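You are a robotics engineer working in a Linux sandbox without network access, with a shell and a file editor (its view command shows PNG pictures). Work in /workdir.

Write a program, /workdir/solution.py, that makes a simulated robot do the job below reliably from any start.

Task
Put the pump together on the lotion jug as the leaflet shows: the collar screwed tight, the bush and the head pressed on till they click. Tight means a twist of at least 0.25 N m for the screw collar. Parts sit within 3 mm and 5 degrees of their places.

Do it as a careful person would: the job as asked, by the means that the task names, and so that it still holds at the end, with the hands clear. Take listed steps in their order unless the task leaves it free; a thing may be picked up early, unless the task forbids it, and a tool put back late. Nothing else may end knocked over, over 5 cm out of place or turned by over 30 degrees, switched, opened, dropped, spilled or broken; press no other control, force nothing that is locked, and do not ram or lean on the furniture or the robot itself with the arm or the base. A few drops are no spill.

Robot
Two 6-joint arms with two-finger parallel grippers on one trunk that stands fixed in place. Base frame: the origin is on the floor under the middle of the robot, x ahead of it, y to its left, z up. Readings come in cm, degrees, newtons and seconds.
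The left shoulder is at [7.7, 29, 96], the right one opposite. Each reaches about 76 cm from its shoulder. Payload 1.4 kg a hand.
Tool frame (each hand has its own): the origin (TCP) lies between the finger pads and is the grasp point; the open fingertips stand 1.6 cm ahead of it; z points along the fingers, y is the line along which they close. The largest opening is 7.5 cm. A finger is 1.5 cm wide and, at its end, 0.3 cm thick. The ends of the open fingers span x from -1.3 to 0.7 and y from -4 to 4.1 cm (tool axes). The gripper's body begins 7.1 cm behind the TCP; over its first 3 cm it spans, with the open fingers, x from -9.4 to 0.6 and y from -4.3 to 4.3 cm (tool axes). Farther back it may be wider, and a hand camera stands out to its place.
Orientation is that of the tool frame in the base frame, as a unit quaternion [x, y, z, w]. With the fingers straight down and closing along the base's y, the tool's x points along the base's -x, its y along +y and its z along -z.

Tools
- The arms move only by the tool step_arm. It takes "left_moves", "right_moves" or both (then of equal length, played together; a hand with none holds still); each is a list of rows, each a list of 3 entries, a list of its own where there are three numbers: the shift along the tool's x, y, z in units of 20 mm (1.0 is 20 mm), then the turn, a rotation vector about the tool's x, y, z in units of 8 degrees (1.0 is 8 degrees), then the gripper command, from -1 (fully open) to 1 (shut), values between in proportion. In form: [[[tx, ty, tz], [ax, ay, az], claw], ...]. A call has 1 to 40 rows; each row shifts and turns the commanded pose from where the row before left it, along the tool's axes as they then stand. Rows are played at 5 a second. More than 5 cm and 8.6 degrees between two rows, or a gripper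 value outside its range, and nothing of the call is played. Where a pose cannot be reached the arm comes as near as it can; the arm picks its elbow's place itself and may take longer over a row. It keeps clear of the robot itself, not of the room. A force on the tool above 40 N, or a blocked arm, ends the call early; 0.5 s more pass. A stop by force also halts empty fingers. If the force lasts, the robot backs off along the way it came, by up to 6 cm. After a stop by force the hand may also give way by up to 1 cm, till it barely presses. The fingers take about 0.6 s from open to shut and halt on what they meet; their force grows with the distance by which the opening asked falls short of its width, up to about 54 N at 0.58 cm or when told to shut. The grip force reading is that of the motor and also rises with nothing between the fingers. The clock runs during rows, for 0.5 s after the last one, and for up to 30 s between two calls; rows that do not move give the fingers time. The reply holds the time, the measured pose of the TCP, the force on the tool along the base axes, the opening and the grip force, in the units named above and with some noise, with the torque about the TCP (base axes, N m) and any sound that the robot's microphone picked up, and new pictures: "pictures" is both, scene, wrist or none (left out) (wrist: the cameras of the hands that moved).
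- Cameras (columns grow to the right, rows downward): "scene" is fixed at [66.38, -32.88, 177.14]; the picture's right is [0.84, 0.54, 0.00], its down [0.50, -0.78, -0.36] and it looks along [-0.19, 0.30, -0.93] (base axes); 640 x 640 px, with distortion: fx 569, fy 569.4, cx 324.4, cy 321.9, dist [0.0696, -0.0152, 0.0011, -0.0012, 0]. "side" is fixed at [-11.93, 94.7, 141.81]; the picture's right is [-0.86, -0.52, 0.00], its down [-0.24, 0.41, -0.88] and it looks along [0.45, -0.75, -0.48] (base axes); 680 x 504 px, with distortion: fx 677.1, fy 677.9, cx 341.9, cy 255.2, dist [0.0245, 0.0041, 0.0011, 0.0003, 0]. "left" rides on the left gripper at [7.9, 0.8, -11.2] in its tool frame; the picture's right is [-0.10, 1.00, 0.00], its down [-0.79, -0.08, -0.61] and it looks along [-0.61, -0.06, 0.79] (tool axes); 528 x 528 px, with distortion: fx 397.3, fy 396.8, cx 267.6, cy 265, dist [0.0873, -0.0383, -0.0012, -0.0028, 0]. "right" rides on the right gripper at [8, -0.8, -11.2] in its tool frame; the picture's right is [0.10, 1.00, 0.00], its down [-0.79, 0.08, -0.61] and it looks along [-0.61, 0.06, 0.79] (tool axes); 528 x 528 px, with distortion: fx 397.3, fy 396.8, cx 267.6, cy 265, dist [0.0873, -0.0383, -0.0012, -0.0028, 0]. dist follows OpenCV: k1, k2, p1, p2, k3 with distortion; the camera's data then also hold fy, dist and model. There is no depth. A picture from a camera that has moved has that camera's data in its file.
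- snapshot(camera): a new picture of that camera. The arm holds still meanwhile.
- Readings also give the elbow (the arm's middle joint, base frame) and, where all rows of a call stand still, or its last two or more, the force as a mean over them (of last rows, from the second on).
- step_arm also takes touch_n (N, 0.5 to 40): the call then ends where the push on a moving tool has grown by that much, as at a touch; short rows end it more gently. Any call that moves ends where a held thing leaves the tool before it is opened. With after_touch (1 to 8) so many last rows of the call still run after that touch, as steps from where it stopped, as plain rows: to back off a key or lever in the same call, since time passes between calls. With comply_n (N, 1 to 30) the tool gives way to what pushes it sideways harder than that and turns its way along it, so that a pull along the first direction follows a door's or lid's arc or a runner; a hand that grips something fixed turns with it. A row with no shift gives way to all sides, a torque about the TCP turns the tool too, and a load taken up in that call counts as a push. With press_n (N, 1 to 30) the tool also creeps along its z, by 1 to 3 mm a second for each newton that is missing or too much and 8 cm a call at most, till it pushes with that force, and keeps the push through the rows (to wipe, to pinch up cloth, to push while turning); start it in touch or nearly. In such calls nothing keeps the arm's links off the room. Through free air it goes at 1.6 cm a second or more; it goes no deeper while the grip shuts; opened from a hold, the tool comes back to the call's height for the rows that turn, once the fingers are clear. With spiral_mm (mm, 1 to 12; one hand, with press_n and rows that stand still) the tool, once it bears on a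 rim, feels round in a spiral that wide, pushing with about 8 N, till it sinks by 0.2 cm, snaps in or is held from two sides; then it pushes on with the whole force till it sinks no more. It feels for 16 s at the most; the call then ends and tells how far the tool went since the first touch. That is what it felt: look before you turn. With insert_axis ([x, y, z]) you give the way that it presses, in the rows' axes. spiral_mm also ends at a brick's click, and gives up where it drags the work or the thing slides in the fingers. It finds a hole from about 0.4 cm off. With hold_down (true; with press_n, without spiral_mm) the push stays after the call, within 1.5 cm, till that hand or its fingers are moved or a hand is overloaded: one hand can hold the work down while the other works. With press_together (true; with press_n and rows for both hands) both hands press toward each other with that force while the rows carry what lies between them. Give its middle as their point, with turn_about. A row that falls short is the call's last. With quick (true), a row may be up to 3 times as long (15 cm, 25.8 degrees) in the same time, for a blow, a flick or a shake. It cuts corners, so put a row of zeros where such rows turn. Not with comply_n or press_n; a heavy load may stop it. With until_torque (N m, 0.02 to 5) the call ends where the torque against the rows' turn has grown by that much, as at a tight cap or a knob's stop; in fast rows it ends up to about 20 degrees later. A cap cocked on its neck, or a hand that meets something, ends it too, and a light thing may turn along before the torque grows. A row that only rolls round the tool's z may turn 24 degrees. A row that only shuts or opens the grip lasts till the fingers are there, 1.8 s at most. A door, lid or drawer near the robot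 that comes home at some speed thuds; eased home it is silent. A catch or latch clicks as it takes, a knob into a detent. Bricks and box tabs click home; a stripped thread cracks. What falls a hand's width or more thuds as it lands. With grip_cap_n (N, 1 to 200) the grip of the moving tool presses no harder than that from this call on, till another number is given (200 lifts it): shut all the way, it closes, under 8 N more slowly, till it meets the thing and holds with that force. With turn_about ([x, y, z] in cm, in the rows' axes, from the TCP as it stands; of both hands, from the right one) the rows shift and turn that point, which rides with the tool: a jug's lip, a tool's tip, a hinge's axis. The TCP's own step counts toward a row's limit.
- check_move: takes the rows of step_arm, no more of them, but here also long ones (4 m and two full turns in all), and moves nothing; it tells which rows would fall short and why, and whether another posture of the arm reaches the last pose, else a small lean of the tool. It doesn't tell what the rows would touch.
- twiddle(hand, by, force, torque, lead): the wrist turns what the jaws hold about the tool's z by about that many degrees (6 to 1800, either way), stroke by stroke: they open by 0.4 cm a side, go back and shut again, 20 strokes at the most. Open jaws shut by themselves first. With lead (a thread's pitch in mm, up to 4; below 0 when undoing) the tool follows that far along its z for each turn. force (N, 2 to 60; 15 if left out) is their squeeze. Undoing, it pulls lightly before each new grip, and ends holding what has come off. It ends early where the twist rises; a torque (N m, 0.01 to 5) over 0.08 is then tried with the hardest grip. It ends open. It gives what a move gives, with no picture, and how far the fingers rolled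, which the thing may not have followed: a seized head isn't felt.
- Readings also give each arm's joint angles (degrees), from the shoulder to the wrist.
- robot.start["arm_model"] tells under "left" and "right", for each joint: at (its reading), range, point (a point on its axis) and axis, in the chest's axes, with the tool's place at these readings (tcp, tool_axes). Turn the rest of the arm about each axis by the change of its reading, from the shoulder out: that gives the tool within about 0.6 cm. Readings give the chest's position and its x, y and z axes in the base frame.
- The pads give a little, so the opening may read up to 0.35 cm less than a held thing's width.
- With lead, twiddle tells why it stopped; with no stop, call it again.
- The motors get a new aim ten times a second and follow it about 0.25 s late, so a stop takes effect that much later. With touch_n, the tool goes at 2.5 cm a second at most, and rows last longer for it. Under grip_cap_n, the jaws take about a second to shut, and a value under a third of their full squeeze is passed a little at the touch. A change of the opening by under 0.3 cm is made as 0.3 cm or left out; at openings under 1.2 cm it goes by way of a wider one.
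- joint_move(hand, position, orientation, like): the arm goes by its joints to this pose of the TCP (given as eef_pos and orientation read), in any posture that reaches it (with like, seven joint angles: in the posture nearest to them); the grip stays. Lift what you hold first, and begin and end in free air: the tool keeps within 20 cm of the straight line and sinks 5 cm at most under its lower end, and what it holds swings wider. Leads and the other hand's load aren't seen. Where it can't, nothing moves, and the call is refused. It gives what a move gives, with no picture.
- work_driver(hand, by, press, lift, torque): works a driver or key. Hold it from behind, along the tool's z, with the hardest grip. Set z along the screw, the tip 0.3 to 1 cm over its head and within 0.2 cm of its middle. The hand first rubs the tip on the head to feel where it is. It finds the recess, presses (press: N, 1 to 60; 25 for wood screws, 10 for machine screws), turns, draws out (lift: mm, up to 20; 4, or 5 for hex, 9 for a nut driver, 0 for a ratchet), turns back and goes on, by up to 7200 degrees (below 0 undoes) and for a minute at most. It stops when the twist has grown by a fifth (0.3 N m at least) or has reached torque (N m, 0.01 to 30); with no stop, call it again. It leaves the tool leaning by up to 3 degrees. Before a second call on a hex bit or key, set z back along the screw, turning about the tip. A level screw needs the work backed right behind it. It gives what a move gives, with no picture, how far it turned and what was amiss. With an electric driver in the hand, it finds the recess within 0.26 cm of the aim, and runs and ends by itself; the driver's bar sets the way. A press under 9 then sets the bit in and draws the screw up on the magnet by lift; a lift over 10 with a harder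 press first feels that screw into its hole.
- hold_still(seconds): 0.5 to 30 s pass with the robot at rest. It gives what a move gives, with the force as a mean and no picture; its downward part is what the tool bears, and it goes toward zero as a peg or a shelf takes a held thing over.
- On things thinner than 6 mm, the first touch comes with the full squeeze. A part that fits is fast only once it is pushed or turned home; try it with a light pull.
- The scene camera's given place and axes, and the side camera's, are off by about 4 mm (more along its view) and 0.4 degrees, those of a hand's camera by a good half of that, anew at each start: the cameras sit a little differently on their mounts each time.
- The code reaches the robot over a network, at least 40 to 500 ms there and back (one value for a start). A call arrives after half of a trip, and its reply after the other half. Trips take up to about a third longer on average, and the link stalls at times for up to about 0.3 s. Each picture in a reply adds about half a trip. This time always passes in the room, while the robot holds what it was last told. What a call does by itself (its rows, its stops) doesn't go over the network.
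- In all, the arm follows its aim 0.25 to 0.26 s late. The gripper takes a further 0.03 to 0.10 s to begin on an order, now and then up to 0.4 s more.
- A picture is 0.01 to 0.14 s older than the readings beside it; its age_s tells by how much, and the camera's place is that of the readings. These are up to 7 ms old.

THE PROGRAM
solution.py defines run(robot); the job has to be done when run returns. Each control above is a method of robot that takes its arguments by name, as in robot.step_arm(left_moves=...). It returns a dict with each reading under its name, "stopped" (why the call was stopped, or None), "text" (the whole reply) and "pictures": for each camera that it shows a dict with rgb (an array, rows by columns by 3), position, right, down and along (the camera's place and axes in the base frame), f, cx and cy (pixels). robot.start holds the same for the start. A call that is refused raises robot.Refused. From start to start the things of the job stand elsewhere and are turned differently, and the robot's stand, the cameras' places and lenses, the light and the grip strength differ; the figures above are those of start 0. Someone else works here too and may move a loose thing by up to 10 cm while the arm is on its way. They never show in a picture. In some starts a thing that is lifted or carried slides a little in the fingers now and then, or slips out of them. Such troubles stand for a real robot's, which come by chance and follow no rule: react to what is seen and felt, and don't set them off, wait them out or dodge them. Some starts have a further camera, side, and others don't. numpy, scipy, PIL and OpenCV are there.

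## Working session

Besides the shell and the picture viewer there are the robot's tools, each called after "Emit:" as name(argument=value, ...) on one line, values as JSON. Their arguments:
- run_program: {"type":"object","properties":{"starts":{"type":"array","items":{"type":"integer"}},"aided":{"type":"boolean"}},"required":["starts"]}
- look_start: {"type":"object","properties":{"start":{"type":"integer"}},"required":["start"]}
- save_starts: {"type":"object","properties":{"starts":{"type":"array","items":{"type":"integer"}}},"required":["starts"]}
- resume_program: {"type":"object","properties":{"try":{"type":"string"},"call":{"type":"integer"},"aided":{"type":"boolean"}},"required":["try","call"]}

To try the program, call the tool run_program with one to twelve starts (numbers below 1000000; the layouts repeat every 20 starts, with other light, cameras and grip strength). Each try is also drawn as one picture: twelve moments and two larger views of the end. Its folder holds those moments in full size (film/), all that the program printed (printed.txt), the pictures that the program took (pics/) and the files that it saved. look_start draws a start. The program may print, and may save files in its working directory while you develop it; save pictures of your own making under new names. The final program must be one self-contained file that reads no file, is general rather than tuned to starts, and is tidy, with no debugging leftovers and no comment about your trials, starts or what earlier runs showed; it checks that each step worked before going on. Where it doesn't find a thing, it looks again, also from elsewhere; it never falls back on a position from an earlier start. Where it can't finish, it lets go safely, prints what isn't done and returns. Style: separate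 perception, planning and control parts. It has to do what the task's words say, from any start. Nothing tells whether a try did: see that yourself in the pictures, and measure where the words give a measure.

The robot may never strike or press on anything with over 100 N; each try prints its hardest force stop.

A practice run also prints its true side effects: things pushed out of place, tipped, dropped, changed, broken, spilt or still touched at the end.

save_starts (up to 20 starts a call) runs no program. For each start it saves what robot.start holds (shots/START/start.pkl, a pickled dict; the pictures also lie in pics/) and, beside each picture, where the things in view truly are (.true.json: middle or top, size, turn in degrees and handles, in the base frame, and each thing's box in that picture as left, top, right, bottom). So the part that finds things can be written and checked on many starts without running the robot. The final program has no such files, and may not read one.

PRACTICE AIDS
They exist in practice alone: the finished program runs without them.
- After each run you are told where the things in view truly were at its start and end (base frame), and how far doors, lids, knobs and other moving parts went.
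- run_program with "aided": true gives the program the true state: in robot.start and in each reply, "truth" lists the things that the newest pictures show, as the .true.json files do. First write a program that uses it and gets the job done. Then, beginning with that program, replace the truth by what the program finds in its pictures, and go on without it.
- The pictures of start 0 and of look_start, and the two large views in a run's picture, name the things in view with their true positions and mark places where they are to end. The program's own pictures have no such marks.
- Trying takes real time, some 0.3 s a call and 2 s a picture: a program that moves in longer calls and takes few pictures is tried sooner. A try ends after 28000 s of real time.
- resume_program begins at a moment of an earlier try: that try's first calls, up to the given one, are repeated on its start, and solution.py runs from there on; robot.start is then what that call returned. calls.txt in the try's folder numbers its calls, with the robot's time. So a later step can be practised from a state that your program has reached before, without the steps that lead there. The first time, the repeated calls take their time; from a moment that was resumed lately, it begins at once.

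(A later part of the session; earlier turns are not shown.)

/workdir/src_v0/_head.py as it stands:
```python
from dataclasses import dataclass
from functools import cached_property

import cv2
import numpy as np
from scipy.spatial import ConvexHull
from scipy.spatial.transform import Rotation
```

```bash
cd /workdir; ls -la . src dev; wc -l src/*.py
```

```text
.:
total 48
drwxr-xr-x  9 agent agent 4096 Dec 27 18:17 .
drwxr-xr-x 22 root  root  4096 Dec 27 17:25 ..
drwxr-xr-x  3 agent agent 4096 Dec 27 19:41 dev
drwxr-xr-x  2 agent agent 4096 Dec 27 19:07 pics
drwxr-xr-x 34 agent agent 4096 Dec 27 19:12 runs
drwxr-xr-x 42 agent agent 4096 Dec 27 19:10 shots
-rw-r--r--  1 agent agent  993 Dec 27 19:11 solution.py
drwxr-xr-x  2 agent agent 4096 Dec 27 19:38 src
drwxr-xr-x  2 agent agent 4096 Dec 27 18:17 src_v0
drwxr-xr-x  3 agent agent 4096 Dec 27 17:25 start0
-rw-r--r--  1 agent agent  466 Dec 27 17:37 tab.py

dev:
total 154948
drwxr-xr-x 3 agent agent      4096 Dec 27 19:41 .
drwxr-xr-x 9 agent agent      4096 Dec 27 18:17 ..
drwxr-xr-x 2 agent agent      4096 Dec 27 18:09 __pycache__
-rw-r--r-- 1 agent agent       826 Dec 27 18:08 armerr.py
-rw-r--r-- 1 agent agent      3250 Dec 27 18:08 armerr2.py
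-rw-r--r-- 1 agent agent      1329 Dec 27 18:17 ba.py
-rw-r--r-- 1 agent agent     48974 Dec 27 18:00 ba_cache.pkl
-rw-r--r-- 1 agent agent 155383119 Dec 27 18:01 ba_out.pkl
-rw-r--r-- 1 agent agent    167752 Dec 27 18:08 ba_small.pkl
-rw-r--r-- 1 agent agent      1988 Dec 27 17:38 base.py
-rw-r--r-- 1 agent agent   1225050 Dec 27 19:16 colours0.pkl
-rw-r--r-- 1 agent agent   1269639 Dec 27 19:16 colours1.pkl
-rw-r--r-- 1 agent agent    181679 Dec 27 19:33 find0.pkl
-rw-r--r-- 1 agent agent    200578 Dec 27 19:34 find1.pkl
-rw-r--r-- 1 agent agent      2315 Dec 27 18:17 fitfinger.py
-rw-r--r-- 1 agent agent      5194 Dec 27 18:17 fitshapes.py
-rw-r--r-- 1 agent agent      1693 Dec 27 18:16 fitspring.py
-rw-r--r-- 1 agent agent      5375 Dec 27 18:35 hooks.py
-rw-r--r-- 1 agent agent      2155 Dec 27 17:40 kin.py
-rw-r--r-- 1 agent agent       714 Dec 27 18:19 lib.py
-rw-r--r-- 1 agent agent      4869 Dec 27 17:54 models.py
-rw-r--r-- 1 agent agent      6784 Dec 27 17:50 mounts.pkl
-rw-r--r-- 1 agent agent      3034 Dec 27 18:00 params.json
-rw-r--r-- 1 agent agent       659 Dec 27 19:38 replay.py
-rw-r--r-- 1 agent agent       886 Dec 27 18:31 show.py
-rw-r--r-- 1 agent agent       315 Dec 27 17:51 showba.py
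-rw-r--r-- 1 agent agent       532 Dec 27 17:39 t1.py
-rw-r--r-- 1 agent agent       319 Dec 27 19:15 t10.py
-rw-r--r-- 1 agent agent      1571 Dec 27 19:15 t11.py
-rw-r--r-- 1 agent agent       655 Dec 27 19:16 t12.py
-rw-r--r-- 1 agent agent      1472 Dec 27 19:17 t13.py
-rw-r--r-- 1 agent agent       650 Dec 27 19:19 t14.py
-rw-r--r-- 1 agent agent       487 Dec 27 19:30 t15.py
-rw-r--r-- 1 agent agent      1194 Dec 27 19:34 t16.py
-rw-r--r-- 1 agent agent       998 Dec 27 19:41 t17.py
-rw-r--r-- 1 agent agent       733 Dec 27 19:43 t18.py
-rw-r--r-- 1 agent agent       759 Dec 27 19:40 t19.py
-rw-r--r-- 1 agent agent       599 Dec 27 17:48 t2.py
-rw-r--r-- 1 agent agent       751 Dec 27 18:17 t3.py
-rw-r--r-- 1 agent agent       360 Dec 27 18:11 t4.py
-rw-r--r-- 1 agent agent      1481 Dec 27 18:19 t5.py
-rw-r--r-- 1 agent agent      1529 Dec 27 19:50 t6.py
-rw-r--r-- 1 agent agent       751 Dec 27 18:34 t7.py
-rw-r--r-- 1 agent agent      1367 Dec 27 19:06 t8.py
-rw-r--r-- 1 agent agent       749 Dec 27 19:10 t9.py
-rw-r--r-- 1 agent agent      1360 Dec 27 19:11 truthy.py
-rw-r--r-- 1 agent agent      1117 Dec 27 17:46 viz.py

src:
total 132
drwxr-xr-x 2 agent agent  4096 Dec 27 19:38 .
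drwxr-xr-x 9 agent agent  4096 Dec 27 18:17 ..
-rw-r--r-- 1 agent agent   222 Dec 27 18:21 _head.py
-rw-r--r-- 1 agent agent 13636 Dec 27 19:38 a_geometry.py
-rw-r--r-- 1 agent agent  8139 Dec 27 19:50 b_parts.py
-rw-r--r-- 1 agent agent  4258 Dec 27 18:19 c_kinematics.py
-rw-r--r-- 1 agent agent 13267 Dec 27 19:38 d_view.py
-rw-r--r-- 1 agent agent  7689 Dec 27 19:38 e_belief.py
-rw-r--r-- 1 agent agent 12932 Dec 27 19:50 f_scene.py
-rw-r--r-- 1 agent agent  8285 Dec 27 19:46 g_finder.py
-rw-r--r-- 1 agent agent 17161 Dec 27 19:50 m_planner.py
-rw-r--r-- 1 agent agent  4857 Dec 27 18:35 p_control.py
-rw-r--r-- 1 agent agent  5658 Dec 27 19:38 t_task.py
    8 src/_head.py
  334 src/a_geometry.py
  139 src/b_parts.py
   86 src/c_kinematics.py
  255 src/d_view.py
  166 src/e_belief.py
  256 src/f_scene.py
  141 src/g_finder.py
  358 src/m_planner.py
  116 src/p_control.py
  137 src/t_task.py
 1996 total
```

```bash
cd /workdir; cat src/_head.py src/a_geometry.py src/b_parts.py
```

```text
from dataclasses import dataclass
from functools import cache, cached_property
from itertools import product

import cv2
import numpy as np
from scipy.spatial import ConvexHull
from scipy.spatial.transform import Rotation
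# ======================================================================================
# Geometry: frames and solids (lengths in cm, angles in radians unless named otherwise)
# ======================================================================================

UP = np.array([0.0, 0.0, 1.0])
DEG = np.pi / 180


def unit(v):
    v = np.asarray(v, float)
    return v / np.maximum(np.linalg.norm(v, axis=-1, keepdims=True), 1e-12)


def size(v):
    return float(np.linalg.norm(v))


def skew(v):
    return np.array([[0, -v[2], v[1]], [v[2], 0, -v[0]], [-v[1], v[0], 0.0]])


def rot(vector):
    return cv2.Rodrigues(np.asarray(vector, float))[0]


def rot_vector(R):
    return Rotation.from_matrix(R[:3, :3]).as_rotvec()


def rot_between(a, b):
    """The smallest rotation that takes direction a to direction b."""
    a, b = unit(a), unit(b)
    axis = np.cross(a, b)
    if np.linalg.norm(axis) < 1e-9:
        axis = np.cross(a, [0.6, 0.8, 0.01])
    return rot(unit(axis) * angle_between(a, b))


def angle_between(a, b):
    return float(np.arccos(np.clip(unit(a) @ unit(b), -1, 1)))


def wrap(angle):
    return (angle + np.pi) % (2 * np.pi) - np.pi


def heading(v):
    return float(np.arctan2(v[1], v[0]))


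def turn_onto(axis, a, b):
    """The angle about an axis that brings a nearest to b."""
    flat = np.sum(a * b, -1) - np.sum(a * axis, -1) * np.sum(b * axis, -1)
    return np.arctan2(np.sum(np.cross(a, b) * axis, -1), flat)


def turns(axis, angles):
    """A stack of rotations about one axis."""
    cross, angles = skew(axis), np.asarray(angles)[..., None, None]
    return np.eye(3) + np.sin(angles) * cross + (1 - np.cos(angles)) * (cross @ cross)


def frame(p=(0, 0, 0), R=None):
    T = np.eye(4)
    T[:3, 3] = p
    if R is not None:
        T[:3, :3] = R
    return T


def spin(angle, axis=UP):
    return frame(R=rot(np.asarray(axis) * angle))


def inv(T):
    return frame(-T[:3, :3].T @ T[:3, 3], T[:3, :3].T)


def apply(T, points):
    return np.asarray(points) @ T[:3, :3].T + T[:3, 3]


def nudge(T, step):
    """T shifted by step[:3] and turned by step[3:] about its own origin, in its parent's axes."""
    return frame(T[:3, 3] + step[:3], rot(step[3:]) @ T[:3, :3])


def gap(A, B):
    """The step that nudges A onto B."""
    return np.r_[B[:3, 3] - A[:3, 3], rot_vector(B[:3, :3] @ A[:3, :3].T)]


def carry(origin, point):
    """The matrix that turns a step about one origin into the same step about another point."""
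    matrix = np.eye(6)
    matrix[:3, 3:] = -skew(np.subtract(point, origin))
    return matrix


def both(T):
    """The matrix that takes a step from T's axes to its parent's."""
    matrix = np.zeros((6, 6))
    matrix[:3, :3] = matrix[3:, 3:] = T[:3, :3]
    return matrix


def spread(shift, turn_degrees):
    """A covariance of steps, from standard deviations for all axes or for each."""
    return np.diag(np.r_[np.broadcast_to(shift, 3), np.broadcast_to(turn_degrees, 3) * DEG] ** 2)


def restated(covariance, T):
    """A covariance in T's axes, restated in its parent's."""
    return both(T) @ covariance @ both(T).T


def along(a, b, spacing):
    """Shares of the way from a to b, about a spacing apart."""
    n = max(1, int(round(np.linalg.norm(np.subtract(b, a)) / spacing)))
    return (np.arange(n) + 0.5) / n


class Lathe:
    """A turned solid, from an anticlockwise (radius, height) profile; a slot may open toward +x."""

    SIDES, CELL, MARGIN = 48, 0.02, 0.6

    def __init__(self, profile, place=None, slot=0.0):
        self.profile = np.array(profile, float)
        self.place = np.eye(4) if place is None else place
        self.back, self.slot = inv(self.place), slot
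        r, z = self.profile.T
        self.centre = apply(self.place, [0, 0, (z.min() + z.max()) / 2])
        self.radius = float(np.hypot(r, z - (z.min() + z.max()) / 2).max())
        self.low = np.array([0.0, z.min() - self.MARGIN])
        self.high = np.array([r.max(), z.max()]) + self.MARGIN
        self.field = self._distance_field()
        self.angles = np.linspace(slot, 2 * np.pi - slot, self.SIDES + 1)

    def _distance_field(self):
        r, z = (np.arange(a, b + self.CELL, self.CELL) for a, b in zip(self.low, self.high))
        grid = np.stack(np.meshgrid(r + 1e-4, z + 1e-4, indexing="ij"), -1)
        nearest, inside = np.full(grid.shape[:2], np.inf), np.zeros(grid.shape[:2], bool)
        for a, b in zip(self.profile, np.roll(self.profile, -1, 0)):
            if a[0] == b[0] == 0:
                continue
            share = np.clip((grid - a) @ (b - a) / ((b - a) @ (b - a)), 0, 1)
            nearest = np.minimum(nearest, np.linalg.norm(grid - a - share[..., None] * (b - a), axis=-1))
            if a[1] != b[1]:
                across = a[0] + (grid[..., 1] - a[1]) * (b[0] - a[0]) / (b[1] - a[1])
                inside ^= ((a[1] > grid[..., 1]) != (b[1] > grid[..., 1])) & (grid[..., 0] < across)
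        return np.where(inside, -nearest, nearest)

    def distance(self, points):
        p = apply(self.back, points)
        r, z = np.hypot(p[..., 0], p[..., 1]), p[..., 2]
        rc, zc = np.minimum(r, self.high[0]), np.clip(z, self.low[1], self.high[1])
        d = self.field[(rc / self.CELL + 0.5).astype(int), ((zc - self.low[1]) / self.CELL + 0.5).astype(int)]
        d = d + np.hypot(r - rc, z - zc)
        if self.slot:
            d = np.maximum(d, p[..., 0] * np.sin(self.slot) - np.abs(p[..., 1]) * np.cos(self.slot))
        return d

    def blocks(self, points, eye):
        """Which of the points the solid hides from the eye."""
        length = np.linalg.norm(eye - points, axis=1)
        ways = (eye - points) / length[:, None]
        middle = np.sum((self.centre - points) * ways, 1)
        square = self.radius ** 2 - np.sum((self.centre - points) ** 2, 1) + middle ** 2
        half = np.sqrt(np.maximum(square, 0))
        first, last = np.maximum(middle - half, 0), np.minimum(middle + half, length)
        hidden = np.zeros(len(points), bool)
        live = np.flatnonzero(first < last)
        at = first[live]
        while len(live):
            d = self.distance(points[live] + ways[live] * at[:, None])
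            hidden[live[d < -0.025]] = True
            at = at + np.maximum(d, 0.07)
            go_on = (d >= -0.025) & (at < last[live])
            live, at = live[go_on], at[go_on]
        return hidden

    def _turned(self, rz, angles):
        return np.column_stack([rz[0] * np.cos(angles), rz[0] * np.sin(angles), np.full(len(angles), rz[1])])

    def _sides(self):
        ends = np.roll(self.profile, -1, 0)
        return self.profile, ends, unit((ends - self.profile) @ [[0, -1], [1, 0]])

    def edges(self, spacing):
        """Rows of point, tangent and the two normals that meet there."""
        starts, ends, normals = self._sides()
        rows, half = [], (self.angles[1] - self.angles[0]) / 2
        for i, (a, b, n) in enumerate(zip(starts, ends, normals)):
            if a[0] > 0:
                span = self.angles[-1] - self.angles[0]
                t = self.angles[0] + span * along(0, span * a[0], spacing)
                rows.append([self._turned(a, t), self._turned((1, 0), t + np.pi / 2),
                             self._turned(normals[i - 1], t), self._turned(n, t)])
            if abs(n[0]) < 0.05 or a[0] == b[0] == 0:
                continue
            t = self.angles if self.slot else self.angles[1:]
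            before, after = self._turned(n, t - half), self._turned(n, t + half)
            if self.slot:
                before[0], after[-1] = self._turned((1, 0), t[[0, -1]] + [-np.pi / 2, np.pi / 2])
            for share in along(a, b, spacing):
                rows.append([self._turned(a + share * (b - a), t), self._turned(unit(b - a), t), before, after])
        rows = np.concatenate([np.stack(row, 1) for row in rows]) @ self.place[:3, :3].T
        rows[:, 0] += self.place[:3, 3]
        return rows

    def skin(self, spacing):
        """Rows of surface point and normal."""
        rows, span = [], self.angles[-1] - self.angles[0]
        for a, b, n in zip(*self._sides()):
            for share in along(a, b, spacing) if a[0] + b[0] > 0 else []:
                rz = a + share * (b - a)
                t = self.angles[0] + span * along(0, span * rz[0], spacing)
                rows.append(np.stack([self._turned(rz, t), self._turned(n, t)], 1))
        rows = np.concatenate(rows) @ self.place[:3, :3].T
        rows[:, 0] += self.place[:3, 3]
        return rows

    def corners(self):
        return apply(self.place, np.concatenate([self._turned(rz, self.angles[::2]) for rz in self.profile]))


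class Coil(Lathe):
    """A spring: a cylinder to the touch, a thin wire to the eye."""

    def __init__(self, radius, length, wire, coils, end_coils):
        r, z = radius + wire / 2, (length + wire) / 2
        super().__init__([(0, -z), (r, -z), (r, z), (0, z)])
        t = np.linspace(0, coils, 640)
        height = np.interp(t, [0, end_coils, coils - end_coils, coils], np.array([-1, -0.975, 0.975, 1]) * length / 2)
        self.wire = np.column_stack([radius * np.cos(2 * np.pi * t), radius * np.sin(2 * np.pi * t), height])

    def edges(self, spacing):
        outward = unit(self.wire * [1, 1, 0])
        return np.stack([self.wire, unit(np.gradient(self.wire, axis=0)), outward, -outward], 1)


class Hull:
    """The convex solid spanned by some points."""

    def __init__(self, points):
        self.hull = ConvexHull(np.array(points, float))
        self.planes = np.unique(self.hull.equations.round(5), axis=0)
        self.centre = (self.hull.min_bound + self.hull.max_bound) / 2
        self.radius = float(np.linalg.norm(self.hull.points - self.centre, axis=1).max())

    def distance(self, points):
        return (points @ self.planes[:, :3].T + self.planes[:, 3]).max(-1)

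    def blocks(self, points, eye):
        here = points @ self.planes[:, :3].T + self.planes[:, 3] + 0.02
        there = self.planes[:, :3] @ eye + self.planes[:, 3] + 0.02
        cut = here / np.where(np.abs(here - there) < 1e-9, 1e-9, here - there)
        enter, leave = np.where(here > 0, cut, 0).max(1), np.where(there > 0, cut, 1).min(1)
        return (enter < leave) & ~((here > 0) & (there > 0)).any(1)

    def edges(self, spacing):
        rows, normals = [], self.hull.equations[:, :3]
        for i, (corners, others) in enumerate(zip(self.hull.simplices, self.hull.neighbors)):
            for k, j in enumerate(others):
                if j > i and normals[i] @ normals[j] < 0.99999:
                    a, b = self.hull.points[np.delete(corners, k)]
                    rows += [[a + s * (b - a), unit(b - a), normals[i], normals[j]] for s in along(a, b, spacing)]
        return np.array(rows)

    def skin(self, spacing):
        rows, random = [], np.random.default_rng(0)
        for corners, plane in zip(self.hull.points[self.hull.simplices], self.hull.equations):
            area = np.linalg.norm(np.cross(corners[1] - corners[0], corners[2] - corners[0])) / 2
            count = int(area / spacing ** 2 + random.random())
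            rows += [[p, plane[:3]] for p in random.dirichlet([1, 1, 1], count) @ corners]
        return np.array(rows).reshape(-1, 2, 3)

    def corners(self):
        return self.hull.points[self.hull.vertices]


def box(xs, ys, zs):
    return Hull([(x, y, z) for x in xs for y in ys for z in zs])


def rod(radius, a, b):
    length = np.linalg.norm(np.subtract(b, a))
    return Lathe([(0, 0), (radius, 0), (radius, length), (0, length)], frame(a, rot_between(UP, np.subtract(b, a))))


def sphere(radius):
    t = np.linspace(0, np.pi, 25)
    return Lathe(np.column_stack([np.sin(t).round(9), -np.cos(t)]) * radius)


class Shape:
    """A union of solids, with its edges and its skin sampled."""

    def __init__(self, solids, spacing=0.12, skin_spacing=0.3):
        self.solids, self.spacing, self.see_through = solids, spacing, isinstance(solids[0], Coil)
        self.edges = np.concatenate([self._outside(solid, solid.edges(spacing)) for solid in solids])
        self.creased = np.sum(self.edges[:, 2] * self.edges[:, 3], 1) < np.cos(28 * DEG)
        self.skin = np.concatenate([self._outside(solid, solid.skin(skin_spacing)) for solid in solids])
        self.corners = np.concatenate([solid.corners() for solid in solids])
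        self.centre = (self.corners.min(0) + self.corners.max(0)) / 2
        self.radius = float(np.linalg.norm(self.corners - self.centre, axis=1).max())

    def _outside(self, owner, rows):
        for solid in self.solids:
            if solid is not owner:
                rows = rows[solid.distance(rows[:, 0]) > -0.03]
        return rows

    def distance(self, points):
        return np.min([solid.distance(points) for solid in self.solids], axis=0)

    def blocks(self, points, eye):
        hidden = np.zeros(len(points), bool)
        ways = points - eye
        for solid in self.solids:
            share = np.clip(ways @ (solid.centre - eye) / np.sum(ways ** 2, 1), 0, 1)
            near = ~hidden & (np.linalg.norm(eye + share[:, None] * ways - solid.centre, axis=1) < solid.radius)
            if near.any():
                hidden[near] = solid.blocks(points[near], eye)
        return hidden

    def outline(self, eye):
        """The edges that face the eye as a rim or a crease, and which of them are rims."""
        to_eye = eye - self.edges[:, 0]
        first, second = (np.einsum("ij,ij->i", to_eye, self.edges[:, k]) > 0 for k in (2, 3))
        rim = first != second
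        chosen = np.flatnonzero(rim | (first & self.creased))
        return chosen, rim[chosen]
# ======================================================================================
# Geometry: the pump's parts, the things around them, and the hand
# ======================================================================================

TABLE = 74.0
BOARD_THICKNESS = 0.8
NECK_HEIGHT = 12.6


def tube(inner, outer, height, x=0.0, y=0.0):
    return Lathe([(inner, 0), (outer, 0), (outer, height), (inner, height)], frame([x, y, 0]))


def rounded_square(half, corner, z):
    t = np.linspace(0, np.pi / 2, 7)
    arc = half - corner + corner * np.column_stack([np.cos(t), np.sin(t)])
    return [(sx * x, sy * y, z) for x, y in arc for sx in (1, -1) for sy in (1, -1)]


def board(*fixtures):
    return Shape([box((-12.75, 12.75), (-12.75, 12.75), (-BOARD_THICKNESS, 0)), *fixtures], 0.2, 1.0)


BOARDS = ("left board", "right board")
FURNITURE = {
    "holder": Shape([box((-7.48, 7.48), (-7.48, 7.48), (0, 3))], 0.2, 1.0),
    "left board": board(tube(0.53, 1.05, 3.4, 6, -6), tube(1.4, 1.88, 0.47, 6, 5), tube(0, 0.79, 1.1, -4, 8),
                        tube(0.39, 0.7, 0.6, -8, 1), box((-9.2, -4.8), (-8.56, -8.04), (0, 0.8)),
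                        box((-9.2, -4.8), (-5.96, -5.44), (0, 0.8))),
    "right board": board(tube(0, 0.84, 1.1, 7, -5.5), tube(0.32, 0.64, 0.6, -8, -0.5)),
    "leaflet": Shape([Hull([(x, y, z) for x, z in ((-9.65, 0), (9.65, 0), (3.8, 26.5)) for y in (-21, 21)])], 0.4, 3.0),
    "jug": Shape([Lathe([(1.73, -2.5), (2.13, -2.5), (2.13, -2.29), (2.6, -2.29), (2.6, -1.93), (2.13, -1.93),
                         (2.13, 0), (1.73, 0)]),
                  Hull(rounded_square(5.18, 2.25, -11.5) + rounded_square(5.18, 2.25, -4.0)
                       + rounded_square(5.06, 2.25, -3.1) + rounded_square(2.8, 2.7, -2.4))], 0.12, 0.6),
}


# Ranges of tint: the logarithms of red over green, of blue over green, and of brightness.
PAINTS = {
    "red": ((0.3, 1.3), (-0.28, 0.05), (-1.6, 0.3)),
    "orange": ((0.2, 1.0), (-1.5, -0.3), (-1.8, 0.4)),
    "blue": ((-0.9, -0.08), (0.22, 1.1), (-1.5, 0.2)),
    "teal": ((-1.3, -0.3), (-0.16, 0.12), (-2.0, 0.2)),
    "white": ((-0.03, 0.08), (-0.09, 0.04), (-0.5, 1.0)),
    "grey": ((-0.035, 0.06), (-0.06, 0.04), (-1.1, 0.25)),
    "steel": ((-0.045, 0.1), (-0.12, 0.03), (-1.2, 0.8)),
    "black": ((-0.05, 0.08), (-0.07, 0.05), (-3.0, -0.65)),
}
TABLE_COLOUR, BOARD_COLOUR = np.array([0.86, 1.0, 0.91]), np.array([0.61, 0.68, 0.73])
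UPRIGHT, UPSIDE_DOWN, LYING = (0, 0, -1), (0, 0, 1), (1, 0, 0)


@dataclass(frozen=True)
class Part:
    """A part in its own frame: z is up once it is fitted, and x is its front, if it has one."""
    shape: Shape
    paint: str
    rests: tuple                # the directions that can point down while it lies loose
    onto: str                   # the thing that centres it
    seat: float                 # height of its origin above the jug's rim, once fitted
    meets: float                # height above its seat at which it meets what is fitted already
    let_go: tuple               # heights above its seat at which the fingers may let go, the best first
    grips: tuple                # (height, width) where the pads may take it, the best first
    form: str = "round"         # "round", "ball", or "keyed" where its front has to face the label
    reversible: bool = False    # either end may be up
    squeeze: float = 30.0       # N
    waits: float = 0.0          # height above its seat at which it rests until it is pressed or screwed home
    wall: float = 0.0           # where it is to be taken by its wall: how far that is from its axis
    sway: float = 180.0         # how far round from its front or back the fingers may come, in degrees


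PARTS = {
    "gasket": Part(
        Shape([Lathe([(1.69, -0.15), (2.2, -0.15), (2.2, 0.15), (1.69, 0.15)])], 0.08, 0.2),
        paint="red", rests=(UPRIGHT,),
        onto="jug", seat=0.15, meets=0.0, let_go=(0.4, 0.55, 0.7), grips=((0.0, 0.6),), reversible=True, squeeze=12.0, wall=1.9),
    "barrel": Part(
        Shape([Lathe([(0, -6.05), (0.39, -6.05), (0.5, -5.94), (0.5, -2.12), (1.6, -1.14), (1.6, 4.75), (2.2, 4.75),
                      (2.2, 5.05), (1.6, 5.05), (1.6, 6.05), (1.45, 6.05), (1.35, 5.95), (1.35, -0.9), (0, -2.0)])]),
        paint="white", rests=((1, 0, -0.1), UPRIGHT, UPSIDE_DOWN),
        onto="jug", seat=-4.45, meets=6.3, let_go=(2.8, 3.4, 4.0, 4.6), grips=((3.2, 3.2), (2.2, 3.2), (0.5, 3.2), (-4.0, 1.0))),
    "steel ball": Part(
        Shape([sphere(0.7)], 0.06, 0.15),
        paint="steel", rests=(UPRIGHT,),
        onto="barrel", seat=-5.4, meets=7.0, let_go=(7.9, 8.2), grips=((0.0, 1.4),), form="ball", squeeze=12.0),
    "spring": Part(
        Shape([Coil(1.16, 4.34, 0.16, 9, 0.75)]),
        paint="steel", rests=(UPRIGHT, LYING),
        onto="barrel", seat=-3.2, meets=7.05, let_go=(4.8, 5.3, 5.8), grips=((1.2, 2.5),), reversible=True, squeeze=12.0),
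    "piston": Part(
        Shape([Lathe([(0, -3.5), (1.1, -3.5), (1.3, -3.3), (1.3, -2.37), (1.19, -2.25), (0.9, -2.25), (0.9, 3.5),
                      (0.65, 3.5), (0.65, 1.5), (0, 1.5)])]),
        paint="grey", rests=(UPRIGHT, (1, 0, 0.07), UPSIDE_DOWN),
        onto="barrel", seat=2.5, meets=2.6, let_go=(0.2, 0.7), grips=((1.6, 1.8), (0.4, 1.8))),
    "bush": Part(
        Shape([Lathe([(0.95, -0.9), (1.22, -0.9), (1.3, -0.82), (1.3, -0.07), (1.59, -0.07), (1.59, 0.82),
                      (1.51, 0.9), (0.95, 0.9)])], 0.08, 0.2),
        paint="teal", rests=(UPRIGHT, UPSIDE_DOWN, (1, 0, -0.39), LYING),
        onto="piston", seat=1.67, meets=5.2, let_go=(0.7, 1.2, 2.0), grips=((0.42, 3.2),), waits=0.17),
    "collar": Part(
        Shape([Lathe([(2.3, -1.15), (2.7, -1.15), (2.7, 1.03), (2.58, 1.15), (1.65, 1.15), (1.65, 0.9), (2.3, 0.9)])]),
        paint="black", rests=(UPRIGHT, UPSIDE_DOWN, LYING),
        onto="barrel", seat=-0.25, meets=2.0, let_go=(1.0,), grips=((0.1, 5.4),), waits=0.95),
    "blue ball": Part(
        Shape([sphere(0.6)], 0.06, 0.15),
        paint="blue", rests=(UPRIGHT,),
        onto="piston", seat=5.2, meets=0.8, let_go=(1.4, 1.55, 1.7), grips=((0.0, 1.2),), form="ball", squeeze=12.0),
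    "clip": Part(
        Shape([Lathe([(0.955, -0.98), (1.28, -0.98), (1.28, 0.98), (0.955, 0.98)], slot=0.8),
               box((-2.37, -1.1), (-0.125, 0.125), (-0.98, 0.98))], 0.08, 0.2),
        paint="orange", rests=(UPRIGHT, (-0.49, 0.87, 0), (1, 0, 0)),
        onto="piston", seat=3.55, meets=3.45, let_go=(0.15, 0.6), grips=((0.2, 2.56),), form="keyed", reversible=True, sway=31.0),
    "head": Part(
        Shape([Lathe([(0.93, -1.4), (1.25, -1.4), (1.25, 0.3), (1.88, 0.3), (1.88, 1.19), (1.2, 1.37), (0, 1.45),
                      (0, 0.1), (0.93, 0.1)]),
               rod(0.42, (1.5, 0, 0.81), (4.56, 0, 0.68)), rod(0.42, (4.46, 0, 0.78), (5.2, 0, -0.29))]),
        paint="black", rests=(UPRIGHT, (0.07, 0, 1), (0.23, 0.91, -0.35), (0.23, -0.91, -0.35), (0.29, 0.85, 0.4), (0.29, -0.85, 0.4)),
        onto="piston", seat=6.12, meets=1.3, let_go=(0.7,), grips=((0.75, 3.76), (-0.65, 2.5)), form="keyed", waits=0.6),
}
SHAPES = {**FURNITURE, **{name: part.shape for name, part in PARTS.items()}}
PAINTED = {"leaflet": "white", **{name: part.paint for name, part in PARTS.items()}}


def finger(side):
    """One finger in the tool's frame, with its pad in the plane y = 0."""
    tip = [(0.67, 0, 1.46), (0.67, 0.27, 1.46), (-0.41, 0, 1.46), (-0.41, 0.27, 1.46), (-1.55, 0.01, 0.3)]
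    middle = [(0.67, 0.03, -1), (0.57, 0.77, -1), (-2.5, 0.03, -1), (-1.9, 0.6, -1)]
    root = [(0.67, 0.33, -6.1), (0.7, 2.32, -5.1), (0.7, 2.32, -6.1), (-6.8, 0.33, -6.1), (-4.5, 2.2, -6.1)]
    return Shape([Hull(np.array(points) * [1, side, 1]) for points in (tip + middle, middle + root)], 0.1, 0.35)


SIDES = (1, -1)
FINGERS = [finger(side) for side in SIDES]
PALM = Shape([box((-9.5, 0.75), (-5.6, 5.6), (-10.0, -6.6)), box((-9.5, -3.5), (-5.6, 5.6), (-6.7, -4.8)),
              rod(3.6, (-4.4, 0, -10), (-4.4, 0, -23))], 1.0, 1.5)
CAMERA_BODY = Shape([box((-1.6, 1.6), (-1.6, 1.6), (-3.4, -0.1))], 1.0, 1.0)
LIMB = Shape([rod(4.2, (0, 0, -2), (0, 0, 28))], 2.0, 3.0)
WIDEST = 7.5
```

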